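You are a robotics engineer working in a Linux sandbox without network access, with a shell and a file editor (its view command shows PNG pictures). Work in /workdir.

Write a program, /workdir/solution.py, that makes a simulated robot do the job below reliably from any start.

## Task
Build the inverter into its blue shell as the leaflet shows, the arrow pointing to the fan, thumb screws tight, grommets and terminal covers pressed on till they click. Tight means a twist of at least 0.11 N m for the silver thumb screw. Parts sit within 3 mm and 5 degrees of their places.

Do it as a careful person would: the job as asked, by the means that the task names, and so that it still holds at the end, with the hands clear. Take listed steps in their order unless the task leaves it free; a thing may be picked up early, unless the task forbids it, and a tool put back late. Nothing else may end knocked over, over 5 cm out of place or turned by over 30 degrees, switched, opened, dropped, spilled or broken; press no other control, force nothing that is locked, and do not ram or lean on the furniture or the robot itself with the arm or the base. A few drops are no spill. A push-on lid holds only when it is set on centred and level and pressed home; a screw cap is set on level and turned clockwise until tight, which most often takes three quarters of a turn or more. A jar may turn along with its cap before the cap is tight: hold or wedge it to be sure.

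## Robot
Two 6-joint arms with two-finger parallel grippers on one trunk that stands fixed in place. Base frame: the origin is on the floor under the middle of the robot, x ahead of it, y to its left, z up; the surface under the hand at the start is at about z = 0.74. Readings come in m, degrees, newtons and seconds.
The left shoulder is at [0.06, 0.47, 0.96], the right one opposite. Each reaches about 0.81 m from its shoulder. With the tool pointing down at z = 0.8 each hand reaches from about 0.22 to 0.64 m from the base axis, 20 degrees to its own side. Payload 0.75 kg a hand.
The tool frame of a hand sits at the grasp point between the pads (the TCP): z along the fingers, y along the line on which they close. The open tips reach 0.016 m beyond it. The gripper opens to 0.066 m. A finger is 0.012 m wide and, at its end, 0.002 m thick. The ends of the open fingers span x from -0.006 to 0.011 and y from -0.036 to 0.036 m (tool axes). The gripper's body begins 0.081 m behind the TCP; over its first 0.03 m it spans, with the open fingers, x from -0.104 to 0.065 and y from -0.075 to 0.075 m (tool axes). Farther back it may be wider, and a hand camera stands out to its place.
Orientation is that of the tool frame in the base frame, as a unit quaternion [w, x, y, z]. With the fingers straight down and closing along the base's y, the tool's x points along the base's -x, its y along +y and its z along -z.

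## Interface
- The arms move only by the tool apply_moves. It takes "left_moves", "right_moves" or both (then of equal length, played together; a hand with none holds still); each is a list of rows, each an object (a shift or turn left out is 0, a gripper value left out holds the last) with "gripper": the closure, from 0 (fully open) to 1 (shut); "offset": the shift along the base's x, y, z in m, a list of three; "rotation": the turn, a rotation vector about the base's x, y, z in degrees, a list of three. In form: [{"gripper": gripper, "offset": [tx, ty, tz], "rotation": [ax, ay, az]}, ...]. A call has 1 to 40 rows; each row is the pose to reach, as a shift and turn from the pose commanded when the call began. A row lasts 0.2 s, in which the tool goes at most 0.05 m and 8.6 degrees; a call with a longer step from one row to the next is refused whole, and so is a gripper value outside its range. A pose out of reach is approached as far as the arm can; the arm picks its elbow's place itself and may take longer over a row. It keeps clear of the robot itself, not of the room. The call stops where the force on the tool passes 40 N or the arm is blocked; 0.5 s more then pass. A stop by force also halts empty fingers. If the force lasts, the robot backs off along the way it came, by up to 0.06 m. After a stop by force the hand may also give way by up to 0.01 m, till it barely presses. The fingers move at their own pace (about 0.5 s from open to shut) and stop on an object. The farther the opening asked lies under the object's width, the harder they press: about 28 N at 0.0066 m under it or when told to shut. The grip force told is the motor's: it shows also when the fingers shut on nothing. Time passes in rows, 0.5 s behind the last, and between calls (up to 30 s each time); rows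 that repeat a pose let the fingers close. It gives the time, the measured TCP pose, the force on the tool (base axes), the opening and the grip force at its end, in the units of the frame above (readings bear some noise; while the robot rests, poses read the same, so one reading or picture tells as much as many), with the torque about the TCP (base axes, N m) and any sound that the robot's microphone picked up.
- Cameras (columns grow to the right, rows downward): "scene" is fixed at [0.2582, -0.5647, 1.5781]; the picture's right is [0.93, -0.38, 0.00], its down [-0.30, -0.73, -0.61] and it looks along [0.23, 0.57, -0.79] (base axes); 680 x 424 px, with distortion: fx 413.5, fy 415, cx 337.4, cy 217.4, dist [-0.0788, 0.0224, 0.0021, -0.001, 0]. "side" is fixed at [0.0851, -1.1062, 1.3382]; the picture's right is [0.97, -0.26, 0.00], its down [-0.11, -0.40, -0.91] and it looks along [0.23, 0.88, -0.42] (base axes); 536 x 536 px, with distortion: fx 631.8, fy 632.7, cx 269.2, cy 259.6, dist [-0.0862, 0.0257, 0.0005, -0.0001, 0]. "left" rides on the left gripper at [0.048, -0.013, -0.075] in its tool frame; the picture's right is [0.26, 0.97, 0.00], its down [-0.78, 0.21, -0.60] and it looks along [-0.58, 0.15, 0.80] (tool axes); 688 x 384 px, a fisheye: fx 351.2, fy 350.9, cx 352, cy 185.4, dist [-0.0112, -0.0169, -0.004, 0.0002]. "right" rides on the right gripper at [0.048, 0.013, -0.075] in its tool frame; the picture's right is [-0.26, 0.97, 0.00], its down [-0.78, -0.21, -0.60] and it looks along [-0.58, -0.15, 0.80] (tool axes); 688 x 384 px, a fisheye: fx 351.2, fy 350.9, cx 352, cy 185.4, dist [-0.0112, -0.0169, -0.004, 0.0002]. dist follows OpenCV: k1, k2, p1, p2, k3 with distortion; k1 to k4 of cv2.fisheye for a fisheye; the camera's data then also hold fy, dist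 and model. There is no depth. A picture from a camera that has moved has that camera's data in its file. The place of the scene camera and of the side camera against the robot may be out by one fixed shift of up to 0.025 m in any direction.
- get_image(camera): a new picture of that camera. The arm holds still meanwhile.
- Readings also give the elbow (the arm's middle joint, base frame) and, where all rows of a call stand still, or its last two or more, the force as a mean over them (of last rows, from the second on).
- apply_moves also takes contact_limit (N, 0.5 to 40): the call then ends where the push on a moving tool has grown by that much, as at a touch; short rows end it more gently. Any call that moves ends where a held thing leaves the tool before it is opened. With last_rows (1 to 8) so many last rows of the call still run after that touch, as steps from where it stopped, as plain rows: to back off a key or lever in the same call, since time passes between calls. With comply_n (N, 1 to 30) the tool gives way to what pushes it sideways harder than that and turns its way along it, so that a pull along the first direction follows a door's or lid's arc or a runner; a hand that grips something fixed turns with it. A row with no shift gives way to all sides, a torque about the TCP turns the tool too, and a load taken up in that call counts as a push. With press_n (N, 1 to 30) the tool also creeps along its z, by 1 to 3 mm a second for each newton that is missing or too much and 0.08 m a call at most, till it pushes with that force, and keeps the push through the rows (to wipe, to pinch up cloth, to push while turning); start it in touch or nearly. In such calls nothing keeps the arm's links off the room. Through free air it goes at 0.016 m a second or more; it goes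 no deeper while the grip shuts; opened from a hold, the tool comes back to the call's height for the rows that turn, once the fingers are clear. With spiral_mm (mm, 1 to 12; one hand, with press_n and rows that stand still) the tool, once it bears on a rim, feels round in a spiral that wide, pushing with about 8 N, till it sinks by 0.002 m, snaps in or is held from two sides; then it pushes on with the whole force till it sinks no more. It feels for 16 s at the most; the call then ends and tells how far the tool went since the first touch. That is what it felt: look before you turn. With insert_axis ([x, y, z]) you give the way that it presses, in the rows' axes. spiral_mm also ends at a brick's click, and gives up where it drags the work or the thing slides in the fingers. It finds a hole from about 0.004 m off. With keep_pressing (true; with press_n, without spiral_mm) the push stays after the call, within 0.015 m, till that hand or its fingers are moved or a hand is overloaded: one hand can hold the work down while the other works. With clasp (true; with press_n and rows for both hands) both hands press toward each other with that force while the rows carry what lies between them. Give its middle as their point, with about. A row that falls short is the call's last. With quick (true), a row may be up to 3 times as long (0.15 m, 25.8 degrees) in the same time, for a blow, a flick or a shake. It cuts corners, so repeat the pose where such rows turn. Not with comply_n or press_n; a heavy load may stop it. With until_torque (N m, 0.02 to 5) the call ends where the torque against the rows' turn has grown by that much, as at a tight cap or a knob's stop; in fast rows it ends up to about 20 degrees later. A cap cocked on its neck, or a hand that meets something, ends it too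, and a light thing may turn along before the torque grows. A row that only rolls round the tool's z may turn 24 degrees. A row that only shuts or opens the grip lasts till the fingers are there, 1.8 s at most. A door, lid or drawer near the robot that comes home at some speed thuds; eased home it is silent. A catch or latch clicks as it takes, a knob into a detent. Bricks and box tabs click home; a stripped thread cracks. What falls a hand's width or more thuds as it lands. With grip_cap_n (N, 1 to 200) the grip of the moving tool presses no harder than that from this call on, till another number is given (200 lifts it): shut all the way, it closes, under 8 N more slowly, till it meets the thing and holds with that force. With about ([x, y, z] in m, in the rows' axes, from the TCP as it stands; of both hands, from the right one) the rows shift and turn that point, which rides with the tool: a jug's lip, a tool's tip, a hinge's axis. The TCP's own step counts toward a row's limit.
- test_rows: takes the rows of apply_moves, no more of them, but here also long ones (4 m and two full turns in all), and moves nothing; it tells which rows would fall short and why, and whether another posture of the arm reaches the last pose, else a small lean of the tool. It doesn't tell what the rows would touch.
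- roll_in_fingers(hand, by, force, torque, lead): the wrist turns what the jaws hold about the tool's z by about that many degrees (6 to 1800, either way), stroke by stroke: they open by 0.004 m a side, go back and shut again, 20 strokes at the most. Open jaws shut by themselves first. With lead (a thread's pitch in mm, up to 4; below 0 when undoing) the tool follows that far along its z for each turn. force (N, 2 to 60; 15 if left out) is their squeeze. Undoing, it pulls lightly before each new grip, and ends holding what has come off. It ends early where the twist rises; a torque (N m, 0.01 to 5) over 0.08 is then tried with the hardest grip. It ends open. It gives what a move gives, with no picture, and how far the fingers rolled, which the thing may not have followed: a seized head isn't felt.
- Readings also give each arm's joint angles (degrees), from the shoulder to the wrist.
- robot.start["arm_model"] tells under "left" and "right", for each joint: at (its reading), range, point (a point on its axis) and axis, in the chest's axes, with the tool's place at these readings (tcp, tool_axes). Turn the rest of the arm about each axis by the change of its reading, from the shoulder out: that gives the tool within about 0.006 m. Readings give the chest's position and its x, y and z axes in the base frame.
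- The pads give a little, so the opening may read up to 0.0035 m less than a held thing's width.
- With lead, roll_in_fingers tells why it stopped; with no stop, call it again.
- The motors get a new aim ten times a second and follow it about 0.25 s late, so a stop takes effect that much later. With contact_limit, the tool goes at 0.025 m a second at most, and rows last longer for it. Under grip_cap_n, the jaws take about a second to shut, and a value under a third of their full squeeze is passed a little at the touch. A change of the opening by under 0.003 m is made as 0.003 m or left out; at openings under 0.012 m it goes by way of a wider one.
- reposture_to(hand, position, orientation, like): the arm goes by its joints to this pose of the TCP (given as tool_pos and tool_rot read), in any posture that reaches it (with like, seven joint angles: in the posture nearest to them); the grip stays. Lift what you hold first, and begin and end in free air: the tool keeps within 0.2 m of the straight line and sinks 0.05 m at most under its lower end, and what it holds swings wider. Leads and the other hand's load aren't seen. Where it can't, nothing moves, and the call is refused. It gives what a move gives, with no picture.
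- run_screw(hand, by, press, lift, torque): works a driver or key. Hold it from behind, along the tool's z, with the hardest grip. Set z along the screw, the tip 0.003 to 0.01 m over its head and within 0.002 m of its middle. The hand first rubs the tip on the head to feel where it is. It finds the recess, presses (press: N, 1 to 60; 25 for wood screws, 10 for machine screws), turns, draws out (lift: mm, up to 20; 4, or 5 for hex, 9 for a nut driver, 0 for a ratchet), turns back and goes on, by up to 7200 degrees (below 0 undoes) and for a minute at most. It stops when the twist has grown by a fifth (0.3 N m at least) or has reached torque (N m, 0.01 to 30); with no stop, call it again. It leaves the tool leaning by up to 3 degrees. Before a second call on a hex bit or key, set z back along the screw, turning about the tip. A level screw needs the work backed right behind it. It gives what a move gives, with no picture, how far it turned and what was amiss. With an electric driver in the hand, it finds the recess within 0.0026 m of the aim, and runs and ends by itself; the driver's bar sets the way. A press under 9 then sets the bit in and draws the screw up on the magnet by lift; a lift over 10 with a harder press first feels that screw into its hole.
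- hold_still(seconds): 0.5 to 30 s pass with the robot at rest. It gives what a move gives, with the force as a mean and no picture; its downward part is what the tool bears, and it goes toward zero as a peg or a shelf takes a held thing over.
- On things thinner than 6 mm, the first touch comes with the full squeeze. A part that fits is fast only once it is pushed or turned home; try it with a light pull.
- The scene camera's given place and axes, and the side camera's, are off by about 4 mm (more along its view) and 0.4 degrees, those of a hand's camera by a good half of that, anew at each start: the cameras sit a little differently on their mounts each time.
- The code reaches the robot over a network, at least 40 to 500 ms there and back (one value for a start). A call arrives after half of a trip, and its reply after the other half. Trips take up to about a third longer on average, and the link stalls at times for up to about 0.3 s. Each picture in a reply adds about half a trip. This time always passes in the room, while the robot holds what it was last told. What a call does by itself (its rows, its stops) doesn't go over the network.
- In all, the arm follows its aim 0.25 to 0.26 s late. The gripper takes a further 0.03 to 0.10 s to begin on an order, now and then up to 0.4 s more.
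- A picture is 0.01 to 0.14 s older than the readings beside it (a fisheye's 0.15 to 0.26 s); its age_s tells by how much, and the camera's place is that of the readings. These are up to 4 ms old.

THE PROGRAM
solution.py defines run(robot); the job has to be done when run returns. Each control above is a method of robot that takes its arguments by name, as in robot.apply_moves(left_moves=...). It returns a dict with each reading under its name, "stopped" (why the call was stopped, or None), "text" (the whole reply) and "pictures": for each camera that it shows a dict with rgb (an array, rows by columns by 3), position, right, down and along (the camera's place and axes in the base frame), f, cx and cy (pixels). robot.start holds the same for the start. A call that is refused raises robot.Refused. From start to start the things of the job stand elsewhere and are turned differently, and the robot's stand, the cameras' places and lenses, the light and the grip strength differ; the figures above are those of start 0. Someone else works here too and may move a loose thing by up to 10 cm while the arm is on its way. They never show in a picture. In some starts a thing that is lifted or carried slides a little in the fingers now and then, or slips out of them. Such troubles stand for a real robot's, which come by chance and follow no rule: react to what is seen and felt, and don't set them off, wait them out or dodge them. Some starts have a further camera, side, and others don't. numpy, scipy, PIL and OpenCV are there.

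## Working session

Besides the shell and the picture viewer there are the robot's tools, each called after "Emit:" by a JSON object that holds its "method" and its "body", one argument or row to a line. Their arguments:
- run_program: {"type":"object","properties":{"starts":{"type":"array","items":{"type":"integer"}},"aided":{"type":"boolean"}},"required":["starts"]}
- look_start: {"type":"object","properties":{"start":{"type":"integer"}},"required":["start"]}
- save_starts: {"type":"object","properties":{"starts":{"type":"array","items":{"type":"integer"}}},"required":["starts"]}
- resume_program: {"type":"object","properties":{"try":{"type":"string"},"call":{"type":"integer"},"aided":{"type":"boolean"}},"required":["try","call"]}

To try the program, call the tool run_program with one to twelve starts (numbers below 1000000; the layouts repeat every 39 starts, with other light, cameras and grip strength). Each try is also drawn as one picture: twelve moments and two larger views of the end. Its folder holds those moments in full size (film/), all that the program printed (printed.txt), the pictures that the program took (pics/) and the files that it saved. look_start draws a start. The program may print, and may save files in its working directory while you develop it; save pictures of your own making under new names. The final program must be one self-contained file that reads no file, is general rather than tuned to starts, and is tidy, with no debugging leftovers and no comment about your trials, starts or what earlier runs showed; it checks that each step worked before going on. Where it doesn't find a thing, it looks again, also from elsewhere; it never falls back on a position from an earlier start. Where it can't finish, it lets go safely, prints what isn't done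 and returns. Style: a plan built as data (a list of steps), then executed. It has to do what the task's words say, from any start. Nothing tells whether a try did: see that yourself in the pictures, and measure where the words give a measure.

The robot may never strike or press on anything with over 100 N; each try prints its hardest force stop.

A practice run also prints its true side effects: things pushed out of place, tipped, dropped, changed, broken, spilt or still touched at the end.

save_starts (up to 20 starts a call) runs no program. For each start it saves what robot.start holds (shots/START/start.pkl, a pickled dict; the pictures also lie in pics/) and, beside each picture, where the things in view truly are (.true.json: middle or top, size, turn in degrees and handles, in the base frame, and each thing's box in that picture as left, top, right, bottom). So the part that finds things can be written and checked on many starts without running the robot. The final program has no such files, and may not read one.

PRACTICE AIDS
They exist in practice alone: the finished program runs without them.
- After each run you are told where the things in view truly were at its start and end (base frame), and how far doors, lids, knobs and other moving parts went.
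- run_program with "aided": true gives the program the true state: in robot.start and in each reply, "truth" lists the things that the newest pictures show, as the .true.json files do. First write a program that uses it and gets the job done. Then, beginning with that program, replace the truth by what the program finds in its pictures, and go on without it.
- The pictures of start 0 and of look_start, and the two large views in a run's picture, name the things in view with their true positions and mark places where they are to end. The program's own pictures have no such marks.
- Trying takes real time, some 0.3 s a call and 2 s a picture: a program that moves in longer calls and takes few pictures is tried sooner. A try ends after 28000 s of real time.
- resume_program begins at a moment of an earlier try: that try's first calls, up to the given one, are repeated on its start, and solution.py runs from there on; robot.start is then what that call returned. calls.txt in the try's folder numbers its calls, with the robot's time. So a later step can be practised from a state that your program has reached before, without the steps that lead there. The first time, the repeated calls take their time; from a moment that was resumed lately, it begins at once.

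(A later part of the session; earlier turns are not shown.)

```bash
cd /workdir && ls -la src && wc -l src/*.py
```

```text
total 132
drwxr-xr-x  2 agent agent  4096 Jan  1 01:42 .
drwxr-xr-x 11 agent agent  4096 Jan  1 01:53 ..
-rw-r--r--  1 agent agent  2826 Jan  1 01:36 a_geom.py
-rw-r--r--  1 agent agent  5478 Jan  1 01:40 b_model.py
-rw-r--r--  1 agent agent  5006 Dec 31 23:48 c_view.py
-rw-r--r--  1 agent agent  4980 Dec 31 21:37 d_fit.py
-rw-r--r--  1 agent agent 12211 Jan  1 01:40 e_parts.py
-rw-r--r--  1 agent agent  3292 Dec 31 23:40 f_arm.py
-rw-r--r--  1 agent agent  6325 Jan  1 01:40 g_world.py
-rw-r--r--  1 agent agent 10930 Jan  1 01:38 h_arm.py
-rw-r--r--  1 agent agent  8791 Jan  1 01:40 i_cell.py
-rw-r--r--  1 agent agent  7754 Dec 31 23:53 j_find.py
-rw-r--r--  1 agent agent  8394 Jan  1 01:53 l_ways.py
-rw-r--r--  1 agent agent  8159 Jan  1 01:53 m_stance.py
-rw-r--r--  1 agent agent  9227 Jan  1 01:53 n_skill.py
-rw-r--r--  1 agent agent    71 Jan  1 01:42 o_fit.py
-rw-r--r--  1 agent agent  2268 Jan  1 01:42 p_plan.py
  115 src/a_geom.py
  112 src/b_model.py
  103 src/c_view.py
   92 src/d_fit.py
  230 src/e_parts.py
   58 src/f_arm.py
  156 src/g_world.py
  212 src/h_arm.py
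  179 src/i_cell.py
  131 src/j_find.py
  151 src/l_ways.py
  140 src/m_stance.py
  222 src/n_skill.py
    1 src/o_fit.py
   42 src/p_plan.py
 1944 total
```

```bash
cd /workdir && cat src/a_geom.py src/b_model.py src/c_view.py
```

```text
import itertools
from collections import namedtuple
from dataclasses import dataclass
from functools import cache, cached_property

import cv2
import numpy as np
from scipy.linalg import block_diag
from scipy.sparse import coo_matrix
from scipy.sparse.csgraph import dijkstra
from scipy.spatial import ConvexHull
from scipy.spatial.transform import Rotation

MM = 0.001
TABLE = 0.74
X, Y, Z = np.eye(3)


class Trouble(Exception):
    """Something went otherwise than planned."""


# ---------------------------------------------------------------- poses (4 x 4 matrices)

def pose(p=(0, 0, 0), R=None):
    T = np.eye(4)
    T[:3, 3] = p
    if R is not None:
        T[:3, :3] = R
    return T


def shift(x=0.0, y=0.0, z=0.0):
    return pose((x, y, z))


def turn(axis, degrees):
    a = np.radians(degrees)
    K = skew(axis)
    return pose(R=np.eye(3) + np.sin(a) * K + (1 - np.cos(a)) * K @ K)


def skew(v):
    return np.array([[0, -v[2], v[1]], [v[2], 0, -v[0]], [-v[1], v[0], 0]], float)


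def inv(T):
    return pose(-T[:3, :3].T @ T[:3, 3], T[:3, :3].T)


def apply(T, points):
    return np.asarray(points, float) @ T[:3, :3].T + T[:3, 3]


def twist(T):
    """A pose as six numbers: its shift and its rotation vector (radians)."""
    return np.r_[T[:3, 3], cv2.Rodrigues(np.ascontiguousarray(T[:3, :3]))[0].ravel()]


def untwist(v):
    return pose(v[:3], cv2.Rodrigues(np.array(v[3:], float))[0])


def unit(v):
    return v / (np.linalg.norm(v, axis=-1, keepdims=True) + 1e-12)


def norm(v):
    return float(np.linalg.norm(v))


def angle_between(a, b):
    return float(np.degrees(np.arccos(np.clip(unit(a) @ unit(b), -1, 1))))


def gap_between(A, B):
    """How far apart two poses are, in metres and degrees."""
    v = twist(inv(A) @ B)
    return norm(v[:3]), np.degrees(norm(v[3:]))


def heading(v):
    return float(np.degrees(np.arctan2(v[1], v[0])))


def wrap(degrees):
    return (degrees + 180.0) % 360.0 - 180.0


def flat(x, y, yaw=0.0, z=TABLE):
    return shift(x, y, z) @ turn(Z, yaw)


def spins(T, count):
    """The poses that look the same for a part with that many like sides about its z."""
    return np.array([T @ turn(Z, 360 * k / count) for k in range(count)])


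def blend(A, B, t):
    """The pose a fraction t of the way from A to B."""
    return A @ untwist(t * twist(inv(A) @ B))


def adjoint(T):
    """Turns a twist in a frame into the same twist as seen from where that frame has the pose T."""
    return np.block([[T[:3, :3], skew(T[:3, 3]) @ T[:3, :3]], [np.zeros((3, 3)), T[:3, :3]]])


def doubt(mm, degrees):
    """A covariance of a twist from its spreads along and about the three axes."""
    return np.diag(np.r_[np.ones(3) * mm * MM, np.radians(np.ones(3) * degrees)] ** 2)


def carried(T, covariance):
    return adjoint(T) @ covariance @ adjoint(T).T


# ---------------------------------------------------------------- shapes of things

class Solid:
    """A convex piece of one paint. Edges flatter than `crease` show only in outline."""

    def __init__(self, corners, paint, crease=35, drawn=True):
        self.corners = np.array(corners, float) * MM
        self.paint, self.drawn = paint, drawn
        hull = ConvexHull(self.corners)
        eq = hull.equations
        self.planes = eq[np.unique(eq.round(6), axis=0, return_index=True)[1]]
        self.edges = []
        for i, (face, around) in enumerate(zip(hull.simplices, hull.neighbors)):
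            for k, j in enumerate(around):
                bend = eq[i, :3] @ eq[j, :3]
                if j > i and bend < 0.99999:
                    a, b = self.corners[np.delete(face, k)]
                    self.edges.append((a, b, eq[i, :3], eq[j, :3], bend < np.cos(np.radians(crease))))


def box(x, y, z, paint, **more):
    return Solid(list(itertools.product(x, y, z)), paint, **more)


def lathe(centre, profile, paint, axis=2, sides=24, **more):
    """A turned piece: `profile` lists (place along the axis, radius) in mm."""
    a = np.arange(sides) * 2 * np.pi / sides
    rings = [np.c_[r * np.cos(a), r * np.sin(a), np.full(sides, h)] for h, r in profile]
    return Solid(np.roll(np.vstack(rings), axis + 1, axis=1) + centre, paint, **more)


class Shape:
    """A thing made of solids, with points sampled along its edges."""

    def __init__(self, solids, spacing=2.0):
        self.solids, self.spacing = solids, spacing * MM
        self.planes = np.vstack([s.planes for s in solids])
        self.first = np.cumsum([0] + [len(s.planes) for s in solids[:-1]])
        self.paints = np.array([s.paint for s in solids] + [""])
        self.corners = np.vstack([s.corners for s in solids])
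        self.low, self.high = self.corners.min(axis=0), self.corners.max(axis=0)
        self.middle, self.radius = (self.low + self.high) / 2, norm(self.high - self.low) / 2

    def depth(self, points):
        """Roughly the distance of each point from the shape; below zero inside it."""
        d = points @ self.planes[:, :3].T + self.planes[:, 3]
        return np.maximum.reduceat(d, self.first, axis=1).min(axis=1)

    def cast(self, eye, rays):
        """For each ray from the eye: how far it gets, the solid it meets (-1 for none), the normal there."""
        height = (self.planes[:, :3] @ eye + self.planes[:, 3]).astype(np.float32)
        slope = rays.astype(np.float32) @ self.planes[:, :3].T.astype(np.float32)
        slope[np.abs(slope) < 1e-9] = 1e-9
        t = -height / slope
        enter = np.maximum.reduceat(np.where(slope < 0, t, 0), self.first, axis=1)
        leave = np.minimum.reduceat(np.where(slope > 0, t, np.inf), self.first, axis=1)
        enter[enter >= leave] = np.inf
        far = enter.min(axis=1)
        face = np.abs(t - np.minimum(far, 9.0)[:, None]).argmin(axis=1)
        return far, np.where(np.isfinite(far), enter.argmin(axis=1), -1), self.planes[face, :3]

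    @cached_property
    def probes(self):
        """Points along all edges, for telling how near the shape comes to another."""
        step = min(3 * self.spacing, self.radius / 2)
        points = np.vstack([np.linspace(a, b, int(norm(b - a) / step) + 2) for s in self.solids for a, b, *_ in s.edges])
        return points[np.unique((points / (step / 3)).round(), axis=0, return_index=True)[1]]

    @cached_property
    def hull(self):
        return self.corners[ConvexHull(self.corners).vertices]

    @cached_property
    def footprint(self):
        """Points that stand for the ground which the shape takes up."""
        grid = np.mgrid[self.low[0]:self.high[0]:0.014, self.low[1]:self.high[1]:0.014, 0:1].reshape(3, -1).T + (0, 0, 1.8 * MM)
        points = np.vstack([self.hull, self.probes, grid[self.depth(grid) < 0]])
        level = points[:, :2] if self.radius > 0.02 else points
        return np.float32(points[np.unique((level / 0.008).round(), axis=0, return_index=True)[1]])

    @cached_property
    def samples(self):
        rows = []
        for k, solid in enumerate(self.solids):
            for a, b, n1, n2, sharp in solid.edges if solid.drawn else ():
                count = max(1, round(norm(b - a) / self.spacing))
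                for t in (np.arange(count) + 0.5) / count:
                    rows.append(np.r_[a + t * (b - a), unit(b - a), n1, n2, sharp, k])
        return np.array(rows)

    def outline(self, eye):
        """The edge samples that can be seen from the eye: their rows in `samples`."""
        s = self.samples
        rays = s[:, :3] - eye
        front1, front2 = (rays * s[:, 6:9]).sum(1) < 0, (rays * s[:, 9:12]).sum(1) < 0
        index = np.flatnonzero(np.where(s[:, 12] > 0, front1 | front2, front1 ^ front2))
        length = np.linalg.norm(rays[index], axis=1)
        return index[self.cast(eye, rays[index] / length[:, None])[0] > length - 0.3 * MM]


def separation(a, at_a, b, at_b, far):
    """Roughly the distance between two shapes at two poses, told up to `far`."""
    nearest = far
    if norm(apply(at_a, a.middle) - apply(at_b, b.middle)) < a.radius + b.radius + far:
        for one, other, T in ((a, b, inv(at_b) @ at_a), (b, a, inv(at_a) @ at_b)):
            P = apply(T, one.probes)
            P = P[((P > other.low - far) & (P < other.high + far)).all(axis=1)]
            if len(P):
                nearest = min(nearest, other.depth(P).min())
    return nearest


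# ---------------------------------------------------------------- pictures

class View:
    """A picture with its lens; `T` is the camera's pose in the base frame. `greys` gathers what grey looks like to that camera."""

    def __init__(self, picture, greys=None):
        self.rgb = picture["rgb"]
        self.some = self.rgb[2::6, 2::6].reshape(-1, 3) + np.float32(1)
        self.greys = [] if greys is None else greys
        if len(self.greys) < 12:
            self.greys.append(unit(self.grey(np.array([0.95, 1.0, 1.02]), 0.14)))
        self.f = np.array([picture["f"], picture.get("fy", picture["f"])])
        self.c = np.array([picture["cx"], picture["cy"]])
        self.dist = np.array(picture.get("dist", np.zeros(5)), float)
        self.fisheye = picture.get("model") == "fisheye"
        self.size = np.array(self.rgb.shape[1::-1])
        axes = np.c_[picture["right"], picture["down"], picture["along"]]
        self.T = pose(picture["position"], Rotation.from_matrix(axes).as_matrix())
        self.clear = np.ones(self.rgb.shape[:2], np.uint8)

    def pixels(self, P):
        """Where points given in the camera's frame fall in the picture."""
        k = self.dist
        if self.fisheye:
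            r = np.hypot(P[..., 0], P[..., 1]) + 1e-12
            t = np.arctan2(r, P[..., 2])
            u = np.minimum(t, 1.25) ** 2
            bent = t * (1 + u * (k[0] + u * (k[1] + u * (k[2] + u * k[3]))))
            return P[..., :2] * (bent / r)[..., None] * self.f + self.c
        x, y = np.moveaxis(P[..., :2] / np.maximum(P[..., 2:], 1e-3), -1, 0)
        u = np.minimum(x * x + y * y, 1.5)
        g = 1 + u * (k[0] + u * (k[1] + u * k[4]))
        bent = np.stack([x * g + 2 * k[2] * x * y + k[3] * (u + 2 * x * x),
                         y * g + 2 * k[3] * x * y + k[2] * (u + 2 * y * y)], -1)
        return bent * self.f + self.c

    def rays(self, uv):
        """Unit rays in the camera's frame through pixels."""
        K = np.array([[self.f[0], 0, self.c[0]], [0, self.f[1], self.c[1]], [0, 0, 1]])
        undo = cv2.fisheye.undistortPoints if self.fisheye else cv2.undistortPoints
        xy = undo(np.array(uv, float).reshape(-1, 1, 2), K, self.dist).reshape(-1, 2)
        return unit(np.c_[xy, np.ones(len(xy))])

    def project(self, points):
        return self.pixels(apply(inv(self.T), points))

    def on_level(self, uv, z):
        """Where the rays through pixels meet the level z."""
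        rays = self.rays(uv) @ self.T[:3, :3].T
        return self.T[:3, 3] + rays * ((z - self.T[2, 3]) / np.minimum(rays[:, 2:], -1e-3))

    def sample(self, image, uv):
        uv = np.asarray(uv, np.float32)
        uv = uv if uv.ndim == 3 else uv[None]
        return cv2.remap(image, uv[..., 0], uv[..., 1], cv2.INTER_LINEAR)

    def grey(self, cast, tolerance):
        """The colours of the brighter pixels that are grey under a colour cast."""
        some = self.some / cast
        bright = some.mean(axis=1)
        grey = (np.ptp(some, axis=1) < tolerance * bright) & (bright > max(70, 0.5 * np.percentile(bright, 85)))
        return np.vstack([self.some[grey], np.tile(160 * cast, (40, 1))])

    @cached_property
    def colour(self):
        """The picture, smoothed and scaled so that the grey bench is about (1, 1, 1)."""
        cast = np.median(np.vstack(self.greys), axis=0) * np.sqrt(3)
        return cv2.GaussianBlur(self.rgb.astype(np.float32), (0, 0), 0.7) / np.float32(cast * np.median(self.grey(cast, 0.08) / cast))


# Each paint: its hue (degrees) and how far that may be off, its range of saturation, its range of brightness.
PAINTS = {
    "blue": (221, 12, (0.42, 1.0), (0.12, 9.0)),
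    "yellow": (52, 13, (0.35, 1.0), (0.55, 9.0)),
    "brass": (42, 12, (0.2, 1.0), (0.15, 9.0)),
    "wood": (30, 8, (0.38, 1.0), (0.15, 9.0)),
    "red": (356, 12, (0.50, 1.0), (0.30, 9.0)),
    "pink": (342, 14, (0.17, 0.62), (0.65, 9.0)),
    "green": (140, 32, (0.28, 1.0), (0.10, 9.0)),
    "pale": (66, 26, (0.08, 0.30), (0.75, 9.0)),
    "silver": (0, 180, (0.0, 0.30), (0.3, 9.0)),
    "white": (0, 180, (0.0, 0.20), (1.05, 9.0)),
    "copper": (26, 8, (0.40, 1.0), (0.3, 9.0)),
    "black": (0, 180, (0.0, 0.42), (0.0, 0.52)),
    "bench": (0, 180, (0.0, 0.11), (0.5, 1.45)),
    "paper": (0, 180, (0.0, 0.22), (1.3, 9.0)),
    "any": (0, 180, (0.0, 1.0), (0.0, 9.0)),
}


def likeness(paint, colour):
    """How well colours (last axis) suit a paint, from 0 to 1."""
    hue, spread, saturation, brightness = PAINTS[paint]
    h, s, v = np.moveaxis(cv2.cvtColor(np.ascontiguousarray(colour, np.float32), cv2.COLOR_RGB2HSV), -1, 0)

    def ramp(x):
        return np.clip(0.5 + x, 0, 1)

    return (ramp((1.5 * spread - np.abs(wrap(h - hue))) / spread)
            * ramp((s - saturation[0]) / (0.5 * saturation[0]) if saturation[0] else 1) * ramp((saturation[1] - s) / 0.15 if saturation[1] < 1 else 1)
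            * ramp((v - brightness[0]) / (0.5 * brightness[0]) if brightness[0] else 1) * ramp((brightness[1] - v) / 0.3))
```

```bash
cd /workdir && cat src/d_fit.py src/e_parts.py
```

```text
# ---------------------------------------------------------------- fitting a shape to a picture

Edges = namedtuple("Edges", "index points normals targets weights bold")
Fit = namedtuple("Fit", "T cover seen spread")


def find_edges(view, shape, seen_as, reach, hidden_by=()):
    """Search `reach` pixels to both sides of each visible edge sample for that edge in the picture.

    `seen_as` is the shape's pose in the camera's frame; `hidden_by` lists other (shape, pose) pairs there.
    """
    eye = inv(seen_as)[:3, 3]
    index = shape.outline(eye)
    P = apply(seen_as, shape.samples[index, :3])
    uv = view.pixels(P)
    along = view.pixels(P + 0.1 * MM * shape.samples[index, 3:6] @ seen_as[:3, :3].T) - uv
    normals = unit(along[:, ::-1] * (1, -1))
    keep = (P[:, 2] > 0.01) & ((uv > 3) & (uv < view.size - 4)).all(axis=1)
    if keep.any():
        keep[keep] = view.sample(view.clear, uv[keep])[0] > 0
    for other, T in hidden_by:
        keep &= other.cast(inv(T)[:3, 3], unit(P) @ T[:3, :3])[0] > np.linalg.norm(P, axis=1) - MM
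    index, uv, normals = index[keep], uv[keep], normals[keep]
    if not len(index):
        return Edges(index, np.zeros((0, 3)), normals, uv, np.zeros(0), np.zeros(0, bool))

    (far_a, a, face_a), (far_b, b, face_b) = (
        shape.cast(eye, view.rays(uv + side * normals) @ seen_as[:3, :3]) for side in (-1.5, 1.5))
    paint_a, paint_b = shape.paints[a], shape.paints[b]
    bold = paint_a != paint_b
    creased = (a >= 0) & ((face_a * face_b).sum(axis=1) < 0.85) & (reach <= 2)
    keep = bold | creased
    index, uv, normals, paint_a, paint_b, bold = (x[keep] for x in (index, uv, normals, paint_a, paint_b, bold))
    if not len(index):
        return Edges(index, np.zeros((0, 3)), normals, uv, np.zeros(0), bold)

    steps = np.arange(-reach - 2, reach + 3)
    line = uv[:, None] + steps[:, None] * normals[:, None]
    colour = view.sample(view.colour, line)
    clear = view.sample(view.clear, line) > 0
    change = np.linalg.norm(colour[:, 2:] - colour[:, :-2], axis=2)
    before, here, after = change[:, :-2], change[:, 1:-1], change[:, 2:]
    score = np.tanh(here / 0.12) * ((here >= before) & (here > after) & clear[:, :-4] & clear[:, 4:])
    for paint in set(paint_a[bold]) | set(paint_b[bold]):
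        if paint:
            like = likeness(paint, colour)
            for own, other, inner, outer in ((paint_a, paint_b, like[:, :-4], like[:, 4:]),
                                             (paint_b, paint_a, like[:, 4:], like[:, :-4])):
                rows = bold & (own == paint)
                score[rows] *= inner[rows]
                rows &= other == ""
                score[rows] *= 1 - 0.85 * outer[rows]
    best = (score * np.exp(-0.5 * (steps[2:-2] / (reach + 0.5)) ** 2)).argmax(axis=1)
    pick = np.arange(len(index)), best
    fine = 0.5 * (after[pick] - before[pick]) / np.maximum(2 * here[pick] - before[pick] - after[pick], 1e-6)
    targets = uv + (steps[2:-2][best] + np.clip(fine, -0.5, 0.5))[:, None] * normals
    weights = np.where(score[pick] > 0.12, score[pick], 0) * np.where(bold, 1.0, 0.3)
    return Edges(index, shape.samples[index, :3], normals, targets, weights, bold)


def edge_misfit(view, seen_as, edges):
    """How far each edge lies off in pixels, and how that changes with a twist of the shape."""
    P = apply(seen_as, edges.points)
    uv = view.pixels(P)
    pull = np.stack([((view.pixels(P + 1e-5 * axis) - uv) * edges.normals).sum(axis=1)
                     for axis in seen_as[:3, :3].T], axis=1) / 1e-5
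    return ((edges.targets - uv) * edges.normals).sum(axis=1), np.c_[pull, np.cross(edges.points, pull)]


def fit_shape(view, shape, guess, spread, reaches=(14, 10, 6, 4, 2, 2), hidden_by=(), start=None):
    """Fit a shape's pose (base frame) to a picture, given a guess and its covariance in the shape's frame."""
    to_camera = inv(view.T)
    hidden_by = [(other, to_camera @ T) for other, T in hidden_by]
    expected = to_camera @ guess
    seen_as = expected if start is None else to_camera @ start
    prior = information = np.linalg.inv(spread)
    cover = seen = 0
    for reach in reaches:
        edges = find_edges(view, shape, seen_as, reach, hidden_by)
        seen = int(edges.bold.sum())
        if (edges.weights > 0).sum() < 6:
            return Fit(view.T @ seen_as, 0.0, seen, spread)
        for scale in (max(0.5, reach / 2), max(0.5, reach / 4), max(0.5, reach / 6)):
            miss, J = edge_misfit(view, seen_as, edges)
            w = edges.weights / (1 + (miss / scale) ** 2) ** 2 / (1 + scale ** 2)
            information = prior + J.T @ (w[:, None] * J)
            step = np.linalg.solve(information, J.T @ (w * miss) - prior @ twist(inv(expected) @ seen_as))
            seen_as = seen_as @ untwist(step)
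        cover = float(((np.abs(miss) < max(1.0, reach / 3)) & (edges.weights > 0) & edges.bold).sum()) / max(seen, 1)
    return Fit(view.T @ seen_as, cover, seen, np.linalg.inv(information))


# ---------------------------------------------------------------- the hand (tool frame, mm)

FINGER_TRAVEL = 66.0


def finger(side, gap, drawn=True):
    corners = [(9, 0, 16), (-0.9, 0, 16), (9, 1.8, 16), (-0.9, 1.8, 16),
               (20, 4.9, -40), (-19.7, 4.9, -40), (21.6, 21, -40), (-5, 21, -40)]
    return Solid([(x, side * (gap / 2 + y), z) for x, y, z in corners], "black", crease=179, drawn=drawn)


def knuckle(side, gap):
    y = side * (gap / 2 + np.array([6.0, 25.0]))
    root = [(x, side * (gap / 2 + b), z) for x, b, z in
            [(20, 4.9, -38), (-19.5, 4.7, -38), (21.6, 20.6, -38), (-5, 21, -38),
             (23, 6, -55), (-26, 6, -55), (23, 27, -55), (-8, 27, -55),
             (24, 7, -81), (-26, 8, -81), (24, 33, -81), (-8, 33, -81)]]
    return [Solid(root, "black", drawn=False),
            lathe((23, 0, -54), [(y[0], 8.5), (y[1], 9.8)], "black", axis=1, sides=12, drawn=False)]


@cache
def fingers(gap):
    """The two fingers at an opening in mm."""
    return Shape([finger(1, gap), finger(-1, gap)] + knuckle(1, gap) + knuckle(-1, gap), 1.0)


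HAND_BODY = Shape([box((-35, 35), (-80, 80), (-115, -76), "black"), box((25, 70), (-30, 30), (-105, -65), "black"),
                   box((-110, -30), (-30, 30), (-145, -88), "black"), box((-48, 48), (-45, 45), (-245, -115), "black")], 5.0)
DECK = Shape([box((-100, 200), (-700, 700), (780, 842), "black")], 10.0)


# ---------------------------------------------------------------- the parts (own frames, mm)

CORNERS = list(itertools.product((1, -1), repeat=2))


def lower_shell():
    """Origin under the middle; the arrow lies on the flange at -y and points to -x."""
    solids = [box((-118, 118), (-46, 46), (0, 2), "blue"), box((-48.1, 8.3), (-68.1, -51.8), (8.5, 8.6), "yellow")]
    for a in (1, -1):
        solids += [box((-118, 118), (a * 43, a * 46), (0, 29.6), "blue"), box((-95, 95), (a * 46, a * 72), (0, 8.5), "blue"),
                   box((-85, 85), (a * 36.2, a * 43), (0, 4.9), "blue"), box((a * 85, a * 87.7), (-43, 43), (0, 10.1), "blue")]
    for a, b in CORNERS:
        solids += [lathe((a * 101, b * 37.5, 0), [(2, 4.27), (59, 4.27)], "brass", sides=12),
                   lathe((a * 101, b * 37.5, 0), [(59, 2.0), (59.1, 2.0)], "black", sides=12),
                   lathe((a * 70, b * 61, 0), [(8.5, 4.0), (8.6, 4.0)], "black", sides=12),
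                   box((a * 115.5, a * 118), (b * 39.9, b * 43), (0, 29.6), "blue"),
                   box((a * 107.7, a * 110.3), (b * 39.9, b * 43), (0, 29.6), "blue")]
    return Shape(solids, 2.0)


def upper_shell():
    solids = [box((-118, 118), (-46, 46), (28.9, 30.9), "blue")]
    solids += [box((-118, 118), (a * 43, a * 46), (0, 28.9), "blue") for a in (1, -1)]
    solids += [box((-73, 73), (y - 0.8, y + 0.8), (30.9, 42), "blue") for y in (-20, -12, -4, 4, 12, 20)]
    solids += [lathe((a * 101, b * 37.5, 0), [(30.9, 2.6), (31, 2.6)], "any", sides=12) for a, b in CORNERS]
    return Shape(solids, 2.0)


def fan_end():
    """Origin in the middle of the plate's lower edge; +y is inward, the red terminal at +x."""
    solids = [box((-42.5, 42.5), (-1, 1), (0, 55), "black"), box((-19.4, 19.4), (1, 14.4), (5, 42.3), "black"),
              lathe((0, 0, 22), [(-2.2, 18), (-1, 18)], "any", axis=1, sides=12, drawn=False)]
    for x, paint in ((27.1, "red"), (-27.1, "black")):
        solids += [lathe((x, 0, 42), [(-1, 7.1), (-22.5, 6.8), (-24, 5.3)], paint, axis=1, sides=16, crease=60),
                   lathe((x, 0, 42), [(1, 4.3), (8.8, 4.3)], "brass", axis=1, sides=8, crease=60)]
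    return Shape(solids, 1.5)


def outlet_end():
    """Origin in the middle of the plate's lower edge; +y is inward."""
    return Shape([box((-42.5, 42.5), (-1, 1), (0, 55), "black"), box((-33.1, 20.1), (-5.5, -1), (2.7, 49.1), "black"),
                  box((-30.8, -9.4), (1, 18.6), (5.3, 45.9), "black"), box((-3.7, 17.6), (1, 18.6), (5.3, 45.9), "black"),
                  box((22.6, 30), (-4.4, -1), (28.5, 45.4), "red"), box((22.1, 30.5), (1, 5.9), (28.5, 45.4), "black")], 1.5)


def circuit_board():
    """Origin on the bench under the middle; the heat sink is at -x, +y."""
    solids = [box((-84, 84), (-41.1, 41.1), (1.5, 3.1), "green"), box((-54.9, 10.9), (18.85, 40.8), (27.3, 47.5), "white"),
              box((-54.9, 10.9), (18.85, 22), (3.1, 27.3), "white", drawn=False),
              box((-44.4, -0.7), (-10.3, 4), (47.1, 47.4), "yellow"), box((-44.1, -1), (-10.3, 4), (3.1, 47.1), "black", drawn=False),
              box((-44.4, -44.1), (-10.3, 4), (7, 47.4), "yellow"), box((-1, -0.7), (-10.3, 4), (7, 47.4), "yellow"),
              box((-35.4, -9.7), (-17.3, 12), (10, 39.4), "any", drawn=False), box((16, 74), (-41, -36), (3.1, 22), "any", drawn=False),
              lathe((74.5, -15.7, 21.9), [(-7.4, 14.2), (-3.4, 18.2), (3.4, 18.2), (7.4, 14.2)], "copper", axis=0, sides=14, crease=90),
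              box((55.7, 78.9), (5, 13.8), (3.1, 23.4), "red")]
    for x, y, radius, top in ((4, -31.1, 7, 38.3), (-66.3, -17.5, 5.7, 29.5), (-66.3, -0.2, 5.7, 29.5)):
        solids += [lathe((x, y, 0), [(3.1, radius + 0.6), (top - 0.1, radius + 0.6)], "black", sides=12, drawn=False),
                   lathe((x, y, 0), [(top - 0.1, radius), (top, radius)], "white", sides=12)]
    return Shape(solids, 2.0)


def liner():
    return Shape([box((-83.5, 83.5), (-34, 34), (0, 1), "pale")]
                 + [box((-83.5, 83.5), (a * 33.2, a * 34), (1, 4), "pale") for a in (1, -1)], 2.0)


def pad():
    return Shape([box((-30, 30), (-10, 10), (-1.5, 1.5), "pink")], 1.5)


def grommet():
    """Origin in the middle of the head, the peg along -z. So it is with the screw and the covers."""
    return Shape([lathe((0, 0, 0), [(-4.3, 7.5), (4.3, 7.5)], "black"), lathe((0, 0, 0), [(-12.7, 3.6), (-4.3, 3.6)], "black", sides=12),
                  lathe((0, 0, 0), [(4.3, 3.05), (4.5, 3.05)], "brass", sides=16)], 1.0)


def screw():
    return Shape([lathe((0, 0, 0), [(-4.5, 7.4), (4.5, 7.4)], "silver"), lathe((0, 0, 0), [(-7.5, 3.5), (-4.5, 3.5)], "silver", sides=12),
                  lathe((0, 0, 0), [(-17.5, 1.5), (-7.5, 1.5)], "silver", sides=12)], 0.7)


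def cover(paint):
    return Shape([lathe((0, 0, 0), [(-9.5, 9.4), (9.5, 9.4)], paint)], 1.0)


# ---------------------------------------------------------------- what else is on the bench

def strip():
    """The wooden strip along x, with four small holes and four large ones."""
    return Shape([box((-136, 136), (-13, 13), (0, 14), "wood")]
                 + [lathe((x, 0, 0), [(14, r), (14.1, r)], "any", sides=12) for x, r in STRIP_HOLES], 3.0)


STRIP_HOLES = [(x, 4.5 if x > 0 else 2.5) for x in range(-119, 120, 34)]


def rack():
    """The rack in which the two ends stand, along x, at y = 37.5 and -37.5."""
    return Shape([box((-48, 48), (-67, 67), (0, 3), "wood")]
                 + [box((a * 40.5, a * 46), (b * 32.5, b * 42.5), (3, 16), "wood") for a, b in CORNERS], 3.0)


def stand():
    """The stand of the liner (at y = -35) and the pad (at y = 50)."""
    return Shape([box((-50, 50), (-70, 70), (0, 3), "wood"), box((-44, 44), (-55, -15), (3, 15), "wood", drawn=False)]
                 + [box((a * 12, a * 20), (44, 56), (3, 16), "wood") for a in (1, -1)], 3.0)


def leaflet():
    """The room that the leaflet takes up. Origin in the middle of its foot; it leans back towards +x."""
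    return Shape([Solid([(x, y, z) for x, z in ((-10, 0), (140, 270), (200, 0)) for y in (-232, 232)], "any")], 8.0)


# ---------------------------------------------------------------- how things may rest and be held

Rest = namedtuple("Rest", "T lying turns rise lean")  # turns: yaws worth trying; rise, lean: doubt in mm, degrees
Grasp = namedtuple("Grasp", "T width opening cost")  # T: the tool's pose in the part's frame; width, opening in mm
PINCH = np.array([4, 0, 16]) * MM  # the middle of the fingertips' ends, in the tool frame
TILTS = (0, 15, -15, 30, -30)


@dataclass(eq=False)
class Kind:
    """A sort of thing. It is put down in its first rest; a match counts from the score `sure`, a fit from the cover `least`.

    It looks the same from `sides` sides about its z, and with `faces` = 2 also upside down.
    `mark` (a place, its half width, its paint) tells one end from the other where the outline does not.
    """
    name: str
    shape: Shape
    rests: list
    sure: float
    grasps: list = ()
    count: int = 1
    sides: int = 1
    faces: int = 1
    mark: tuple = None
    least: float = 0.4

    @property
    def small(self):
        return self.shape.radius < 0.02

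    def alike(self, T, lying=False):
        """The poses in which it looks as it does in T. A round thing that lies is held by its level diameter only."""
        return np.vstack([spins(T @ turn(X, 180 * k), 2 if lying and self.small else self.sides) for k in range(self.faces)])


def resting(tip, height, turns, rise=0.3, lean=0.15):
    return Rest(shift(z=height * MM) @ turn(X, tip), tip > 30, turns, rise, lean)


def pinches(point, closings, width, depth, tilts=TILTS, spare=12, cost=0.0, shallow=False):
    """Grasps of a spot `width` mm across, at tilts about the closing line, the fingertips `depth` mm past the spot.

    With `shallow`, no corner of a tilted fingertip goes deeper than that.
    """
    grasps = []
    for y, tilt in itertools.product(closings, tilts):
        past = (depth - 5 * abs(np.sin(np.radians(tilt)))) / np.cos(np.radians(tilt)) if shallow else depth
        T = pose(np.array(point) * MM, np.c_[np.cross(y, -Z), y, -Z]) @ turn(Y, tilt) @ pose(past * MM * Z - PINCH)
        grasps.append(Grasp(T, width, min(width + spare, FINGER_TRAVEL), cost))
    return grasps


def plate_pinches(y, width, height):
    return pinches((0, y, height), (Y, -Y), width, 0, (0, 10, -10, 20, -20, 30, -30, 40, -40), 14)


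def wall_pinches(x, y, cost):
    return pinches((x, y, 29.6), (Y, -Y), 3, 17, cost=cost)


TWIRL = Grasp(turn(X, 180) @ shift(z=-0.0135), 14.8, 28, 0)  # a thumb screw from above, on the axis of the wrist
LOWER = Kind("lower shell", lower_shell(), [resting(0, 0, 44)], 0.35,
             wall_pinches(0, 44.5, 0) + wall_pinches(0, -44.5, 0) + wall_pinches(-27, -44.5, 0.3) + wall_pinches(36, 44.5, 0.5),
             mark=((-20, -60, 8.6), 14, "yellow"))
UPPER = Kind("upper shell", upper_shell(), [resting(0, 0, 44)], 0.35, pinches((0, 0, 42), (Y,), 41.6, 8, spare=14), sides=2)
BOARD = Kind("circuit board", circuit_board(), [resting(0, 0, 36)], 0.1, pinches((-22.5, -3.2, 47.4), (X, -X), 43.7, 17), least=0.25)
LINER = Kind("liner", liner(), [resting(0, 0, 36), resting(0, 16, 36, 1, 0.5)], 0.4,
             [g for x in (0, -30, 30) for g in pinches((x, 33.6, 4), (Y, -Y), 0.8, 2.3, (0, 15, -15), 11, abs(x) / 60, True)], sides=2)
PAD = Kind("thermal pad", pad(),
           [resting(0, 1.5, 24, 3, 6), resting(0, 17.5, 24, 2, 3), resting(45, 11, 24, 3, 12), resting(80, 13, 24, 3, 12)], 0.25,
           pinches((0, 0, 1.5), (Y,), 20, 2.6, shallow=True)
           + pinches((0, 0, 0), (X,), 60, 1.2, TILTS + (45, -45), cost=1.0, shallow=True), sides=2, faces=2)
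FAN = Kind("fan end", fan_end(), [resting(0, 3, 24, 1, 2)], 0.35, plate_pinches(6.1, 16.6, 30))
OUTLET = Kind("outlet end", outlet_end(), [resting(0, 3, 24, 1, 2)], 0.3, plate_pinches(6.55, 24.1, 32))
GROMMET = Kind("grommet", grommet(), [resting(0, 12.7, 1, 2.5, 1), resting(80, 7.5, 16, 1.5, 15)], 0.3,
               pinches((0, 0, 0), (X,), 15, 3, TILTS + (45, -45, 60, -60), 10), count=4, sides=24)
SCREW = Kind("thumb screw", screw(), [resting(90, 7.4, 24, 0.3, 1), resting(0, 21, 1, 0.7, 4)], 0.3,
             pinches((0, 0, 0), (X,), 14.8, 3, (35, -35, 45, -45, 55, -55, 70, -70, 90, -90)) + [TWIRL], count=4, sides=24)
RED_COVER, BLACK_COVER = (Kind(paint + " cover", cover(paint), [resting(0, 9.5, 1), resting(90, 9.4, 12)], 0.4,
                               pinches((0, 0, 1), (X,), 18.8, 3, (0, 20, -20, 35, -35, 45, -45, 55, -55)), sides=24)
                          for paint in ("red", "black"))
STRIP = Kind("strip", strip(), [resting(0, 0, 72)], 0.3, mark=((-85, 0, 14), 5, "wood"))
RACK = Kind("rack", rack(), [resting(0, 0, 36)], 0.1)
STAND = Kind("stand", stand(), [resting(0, 0, 36)], 0.1)
```

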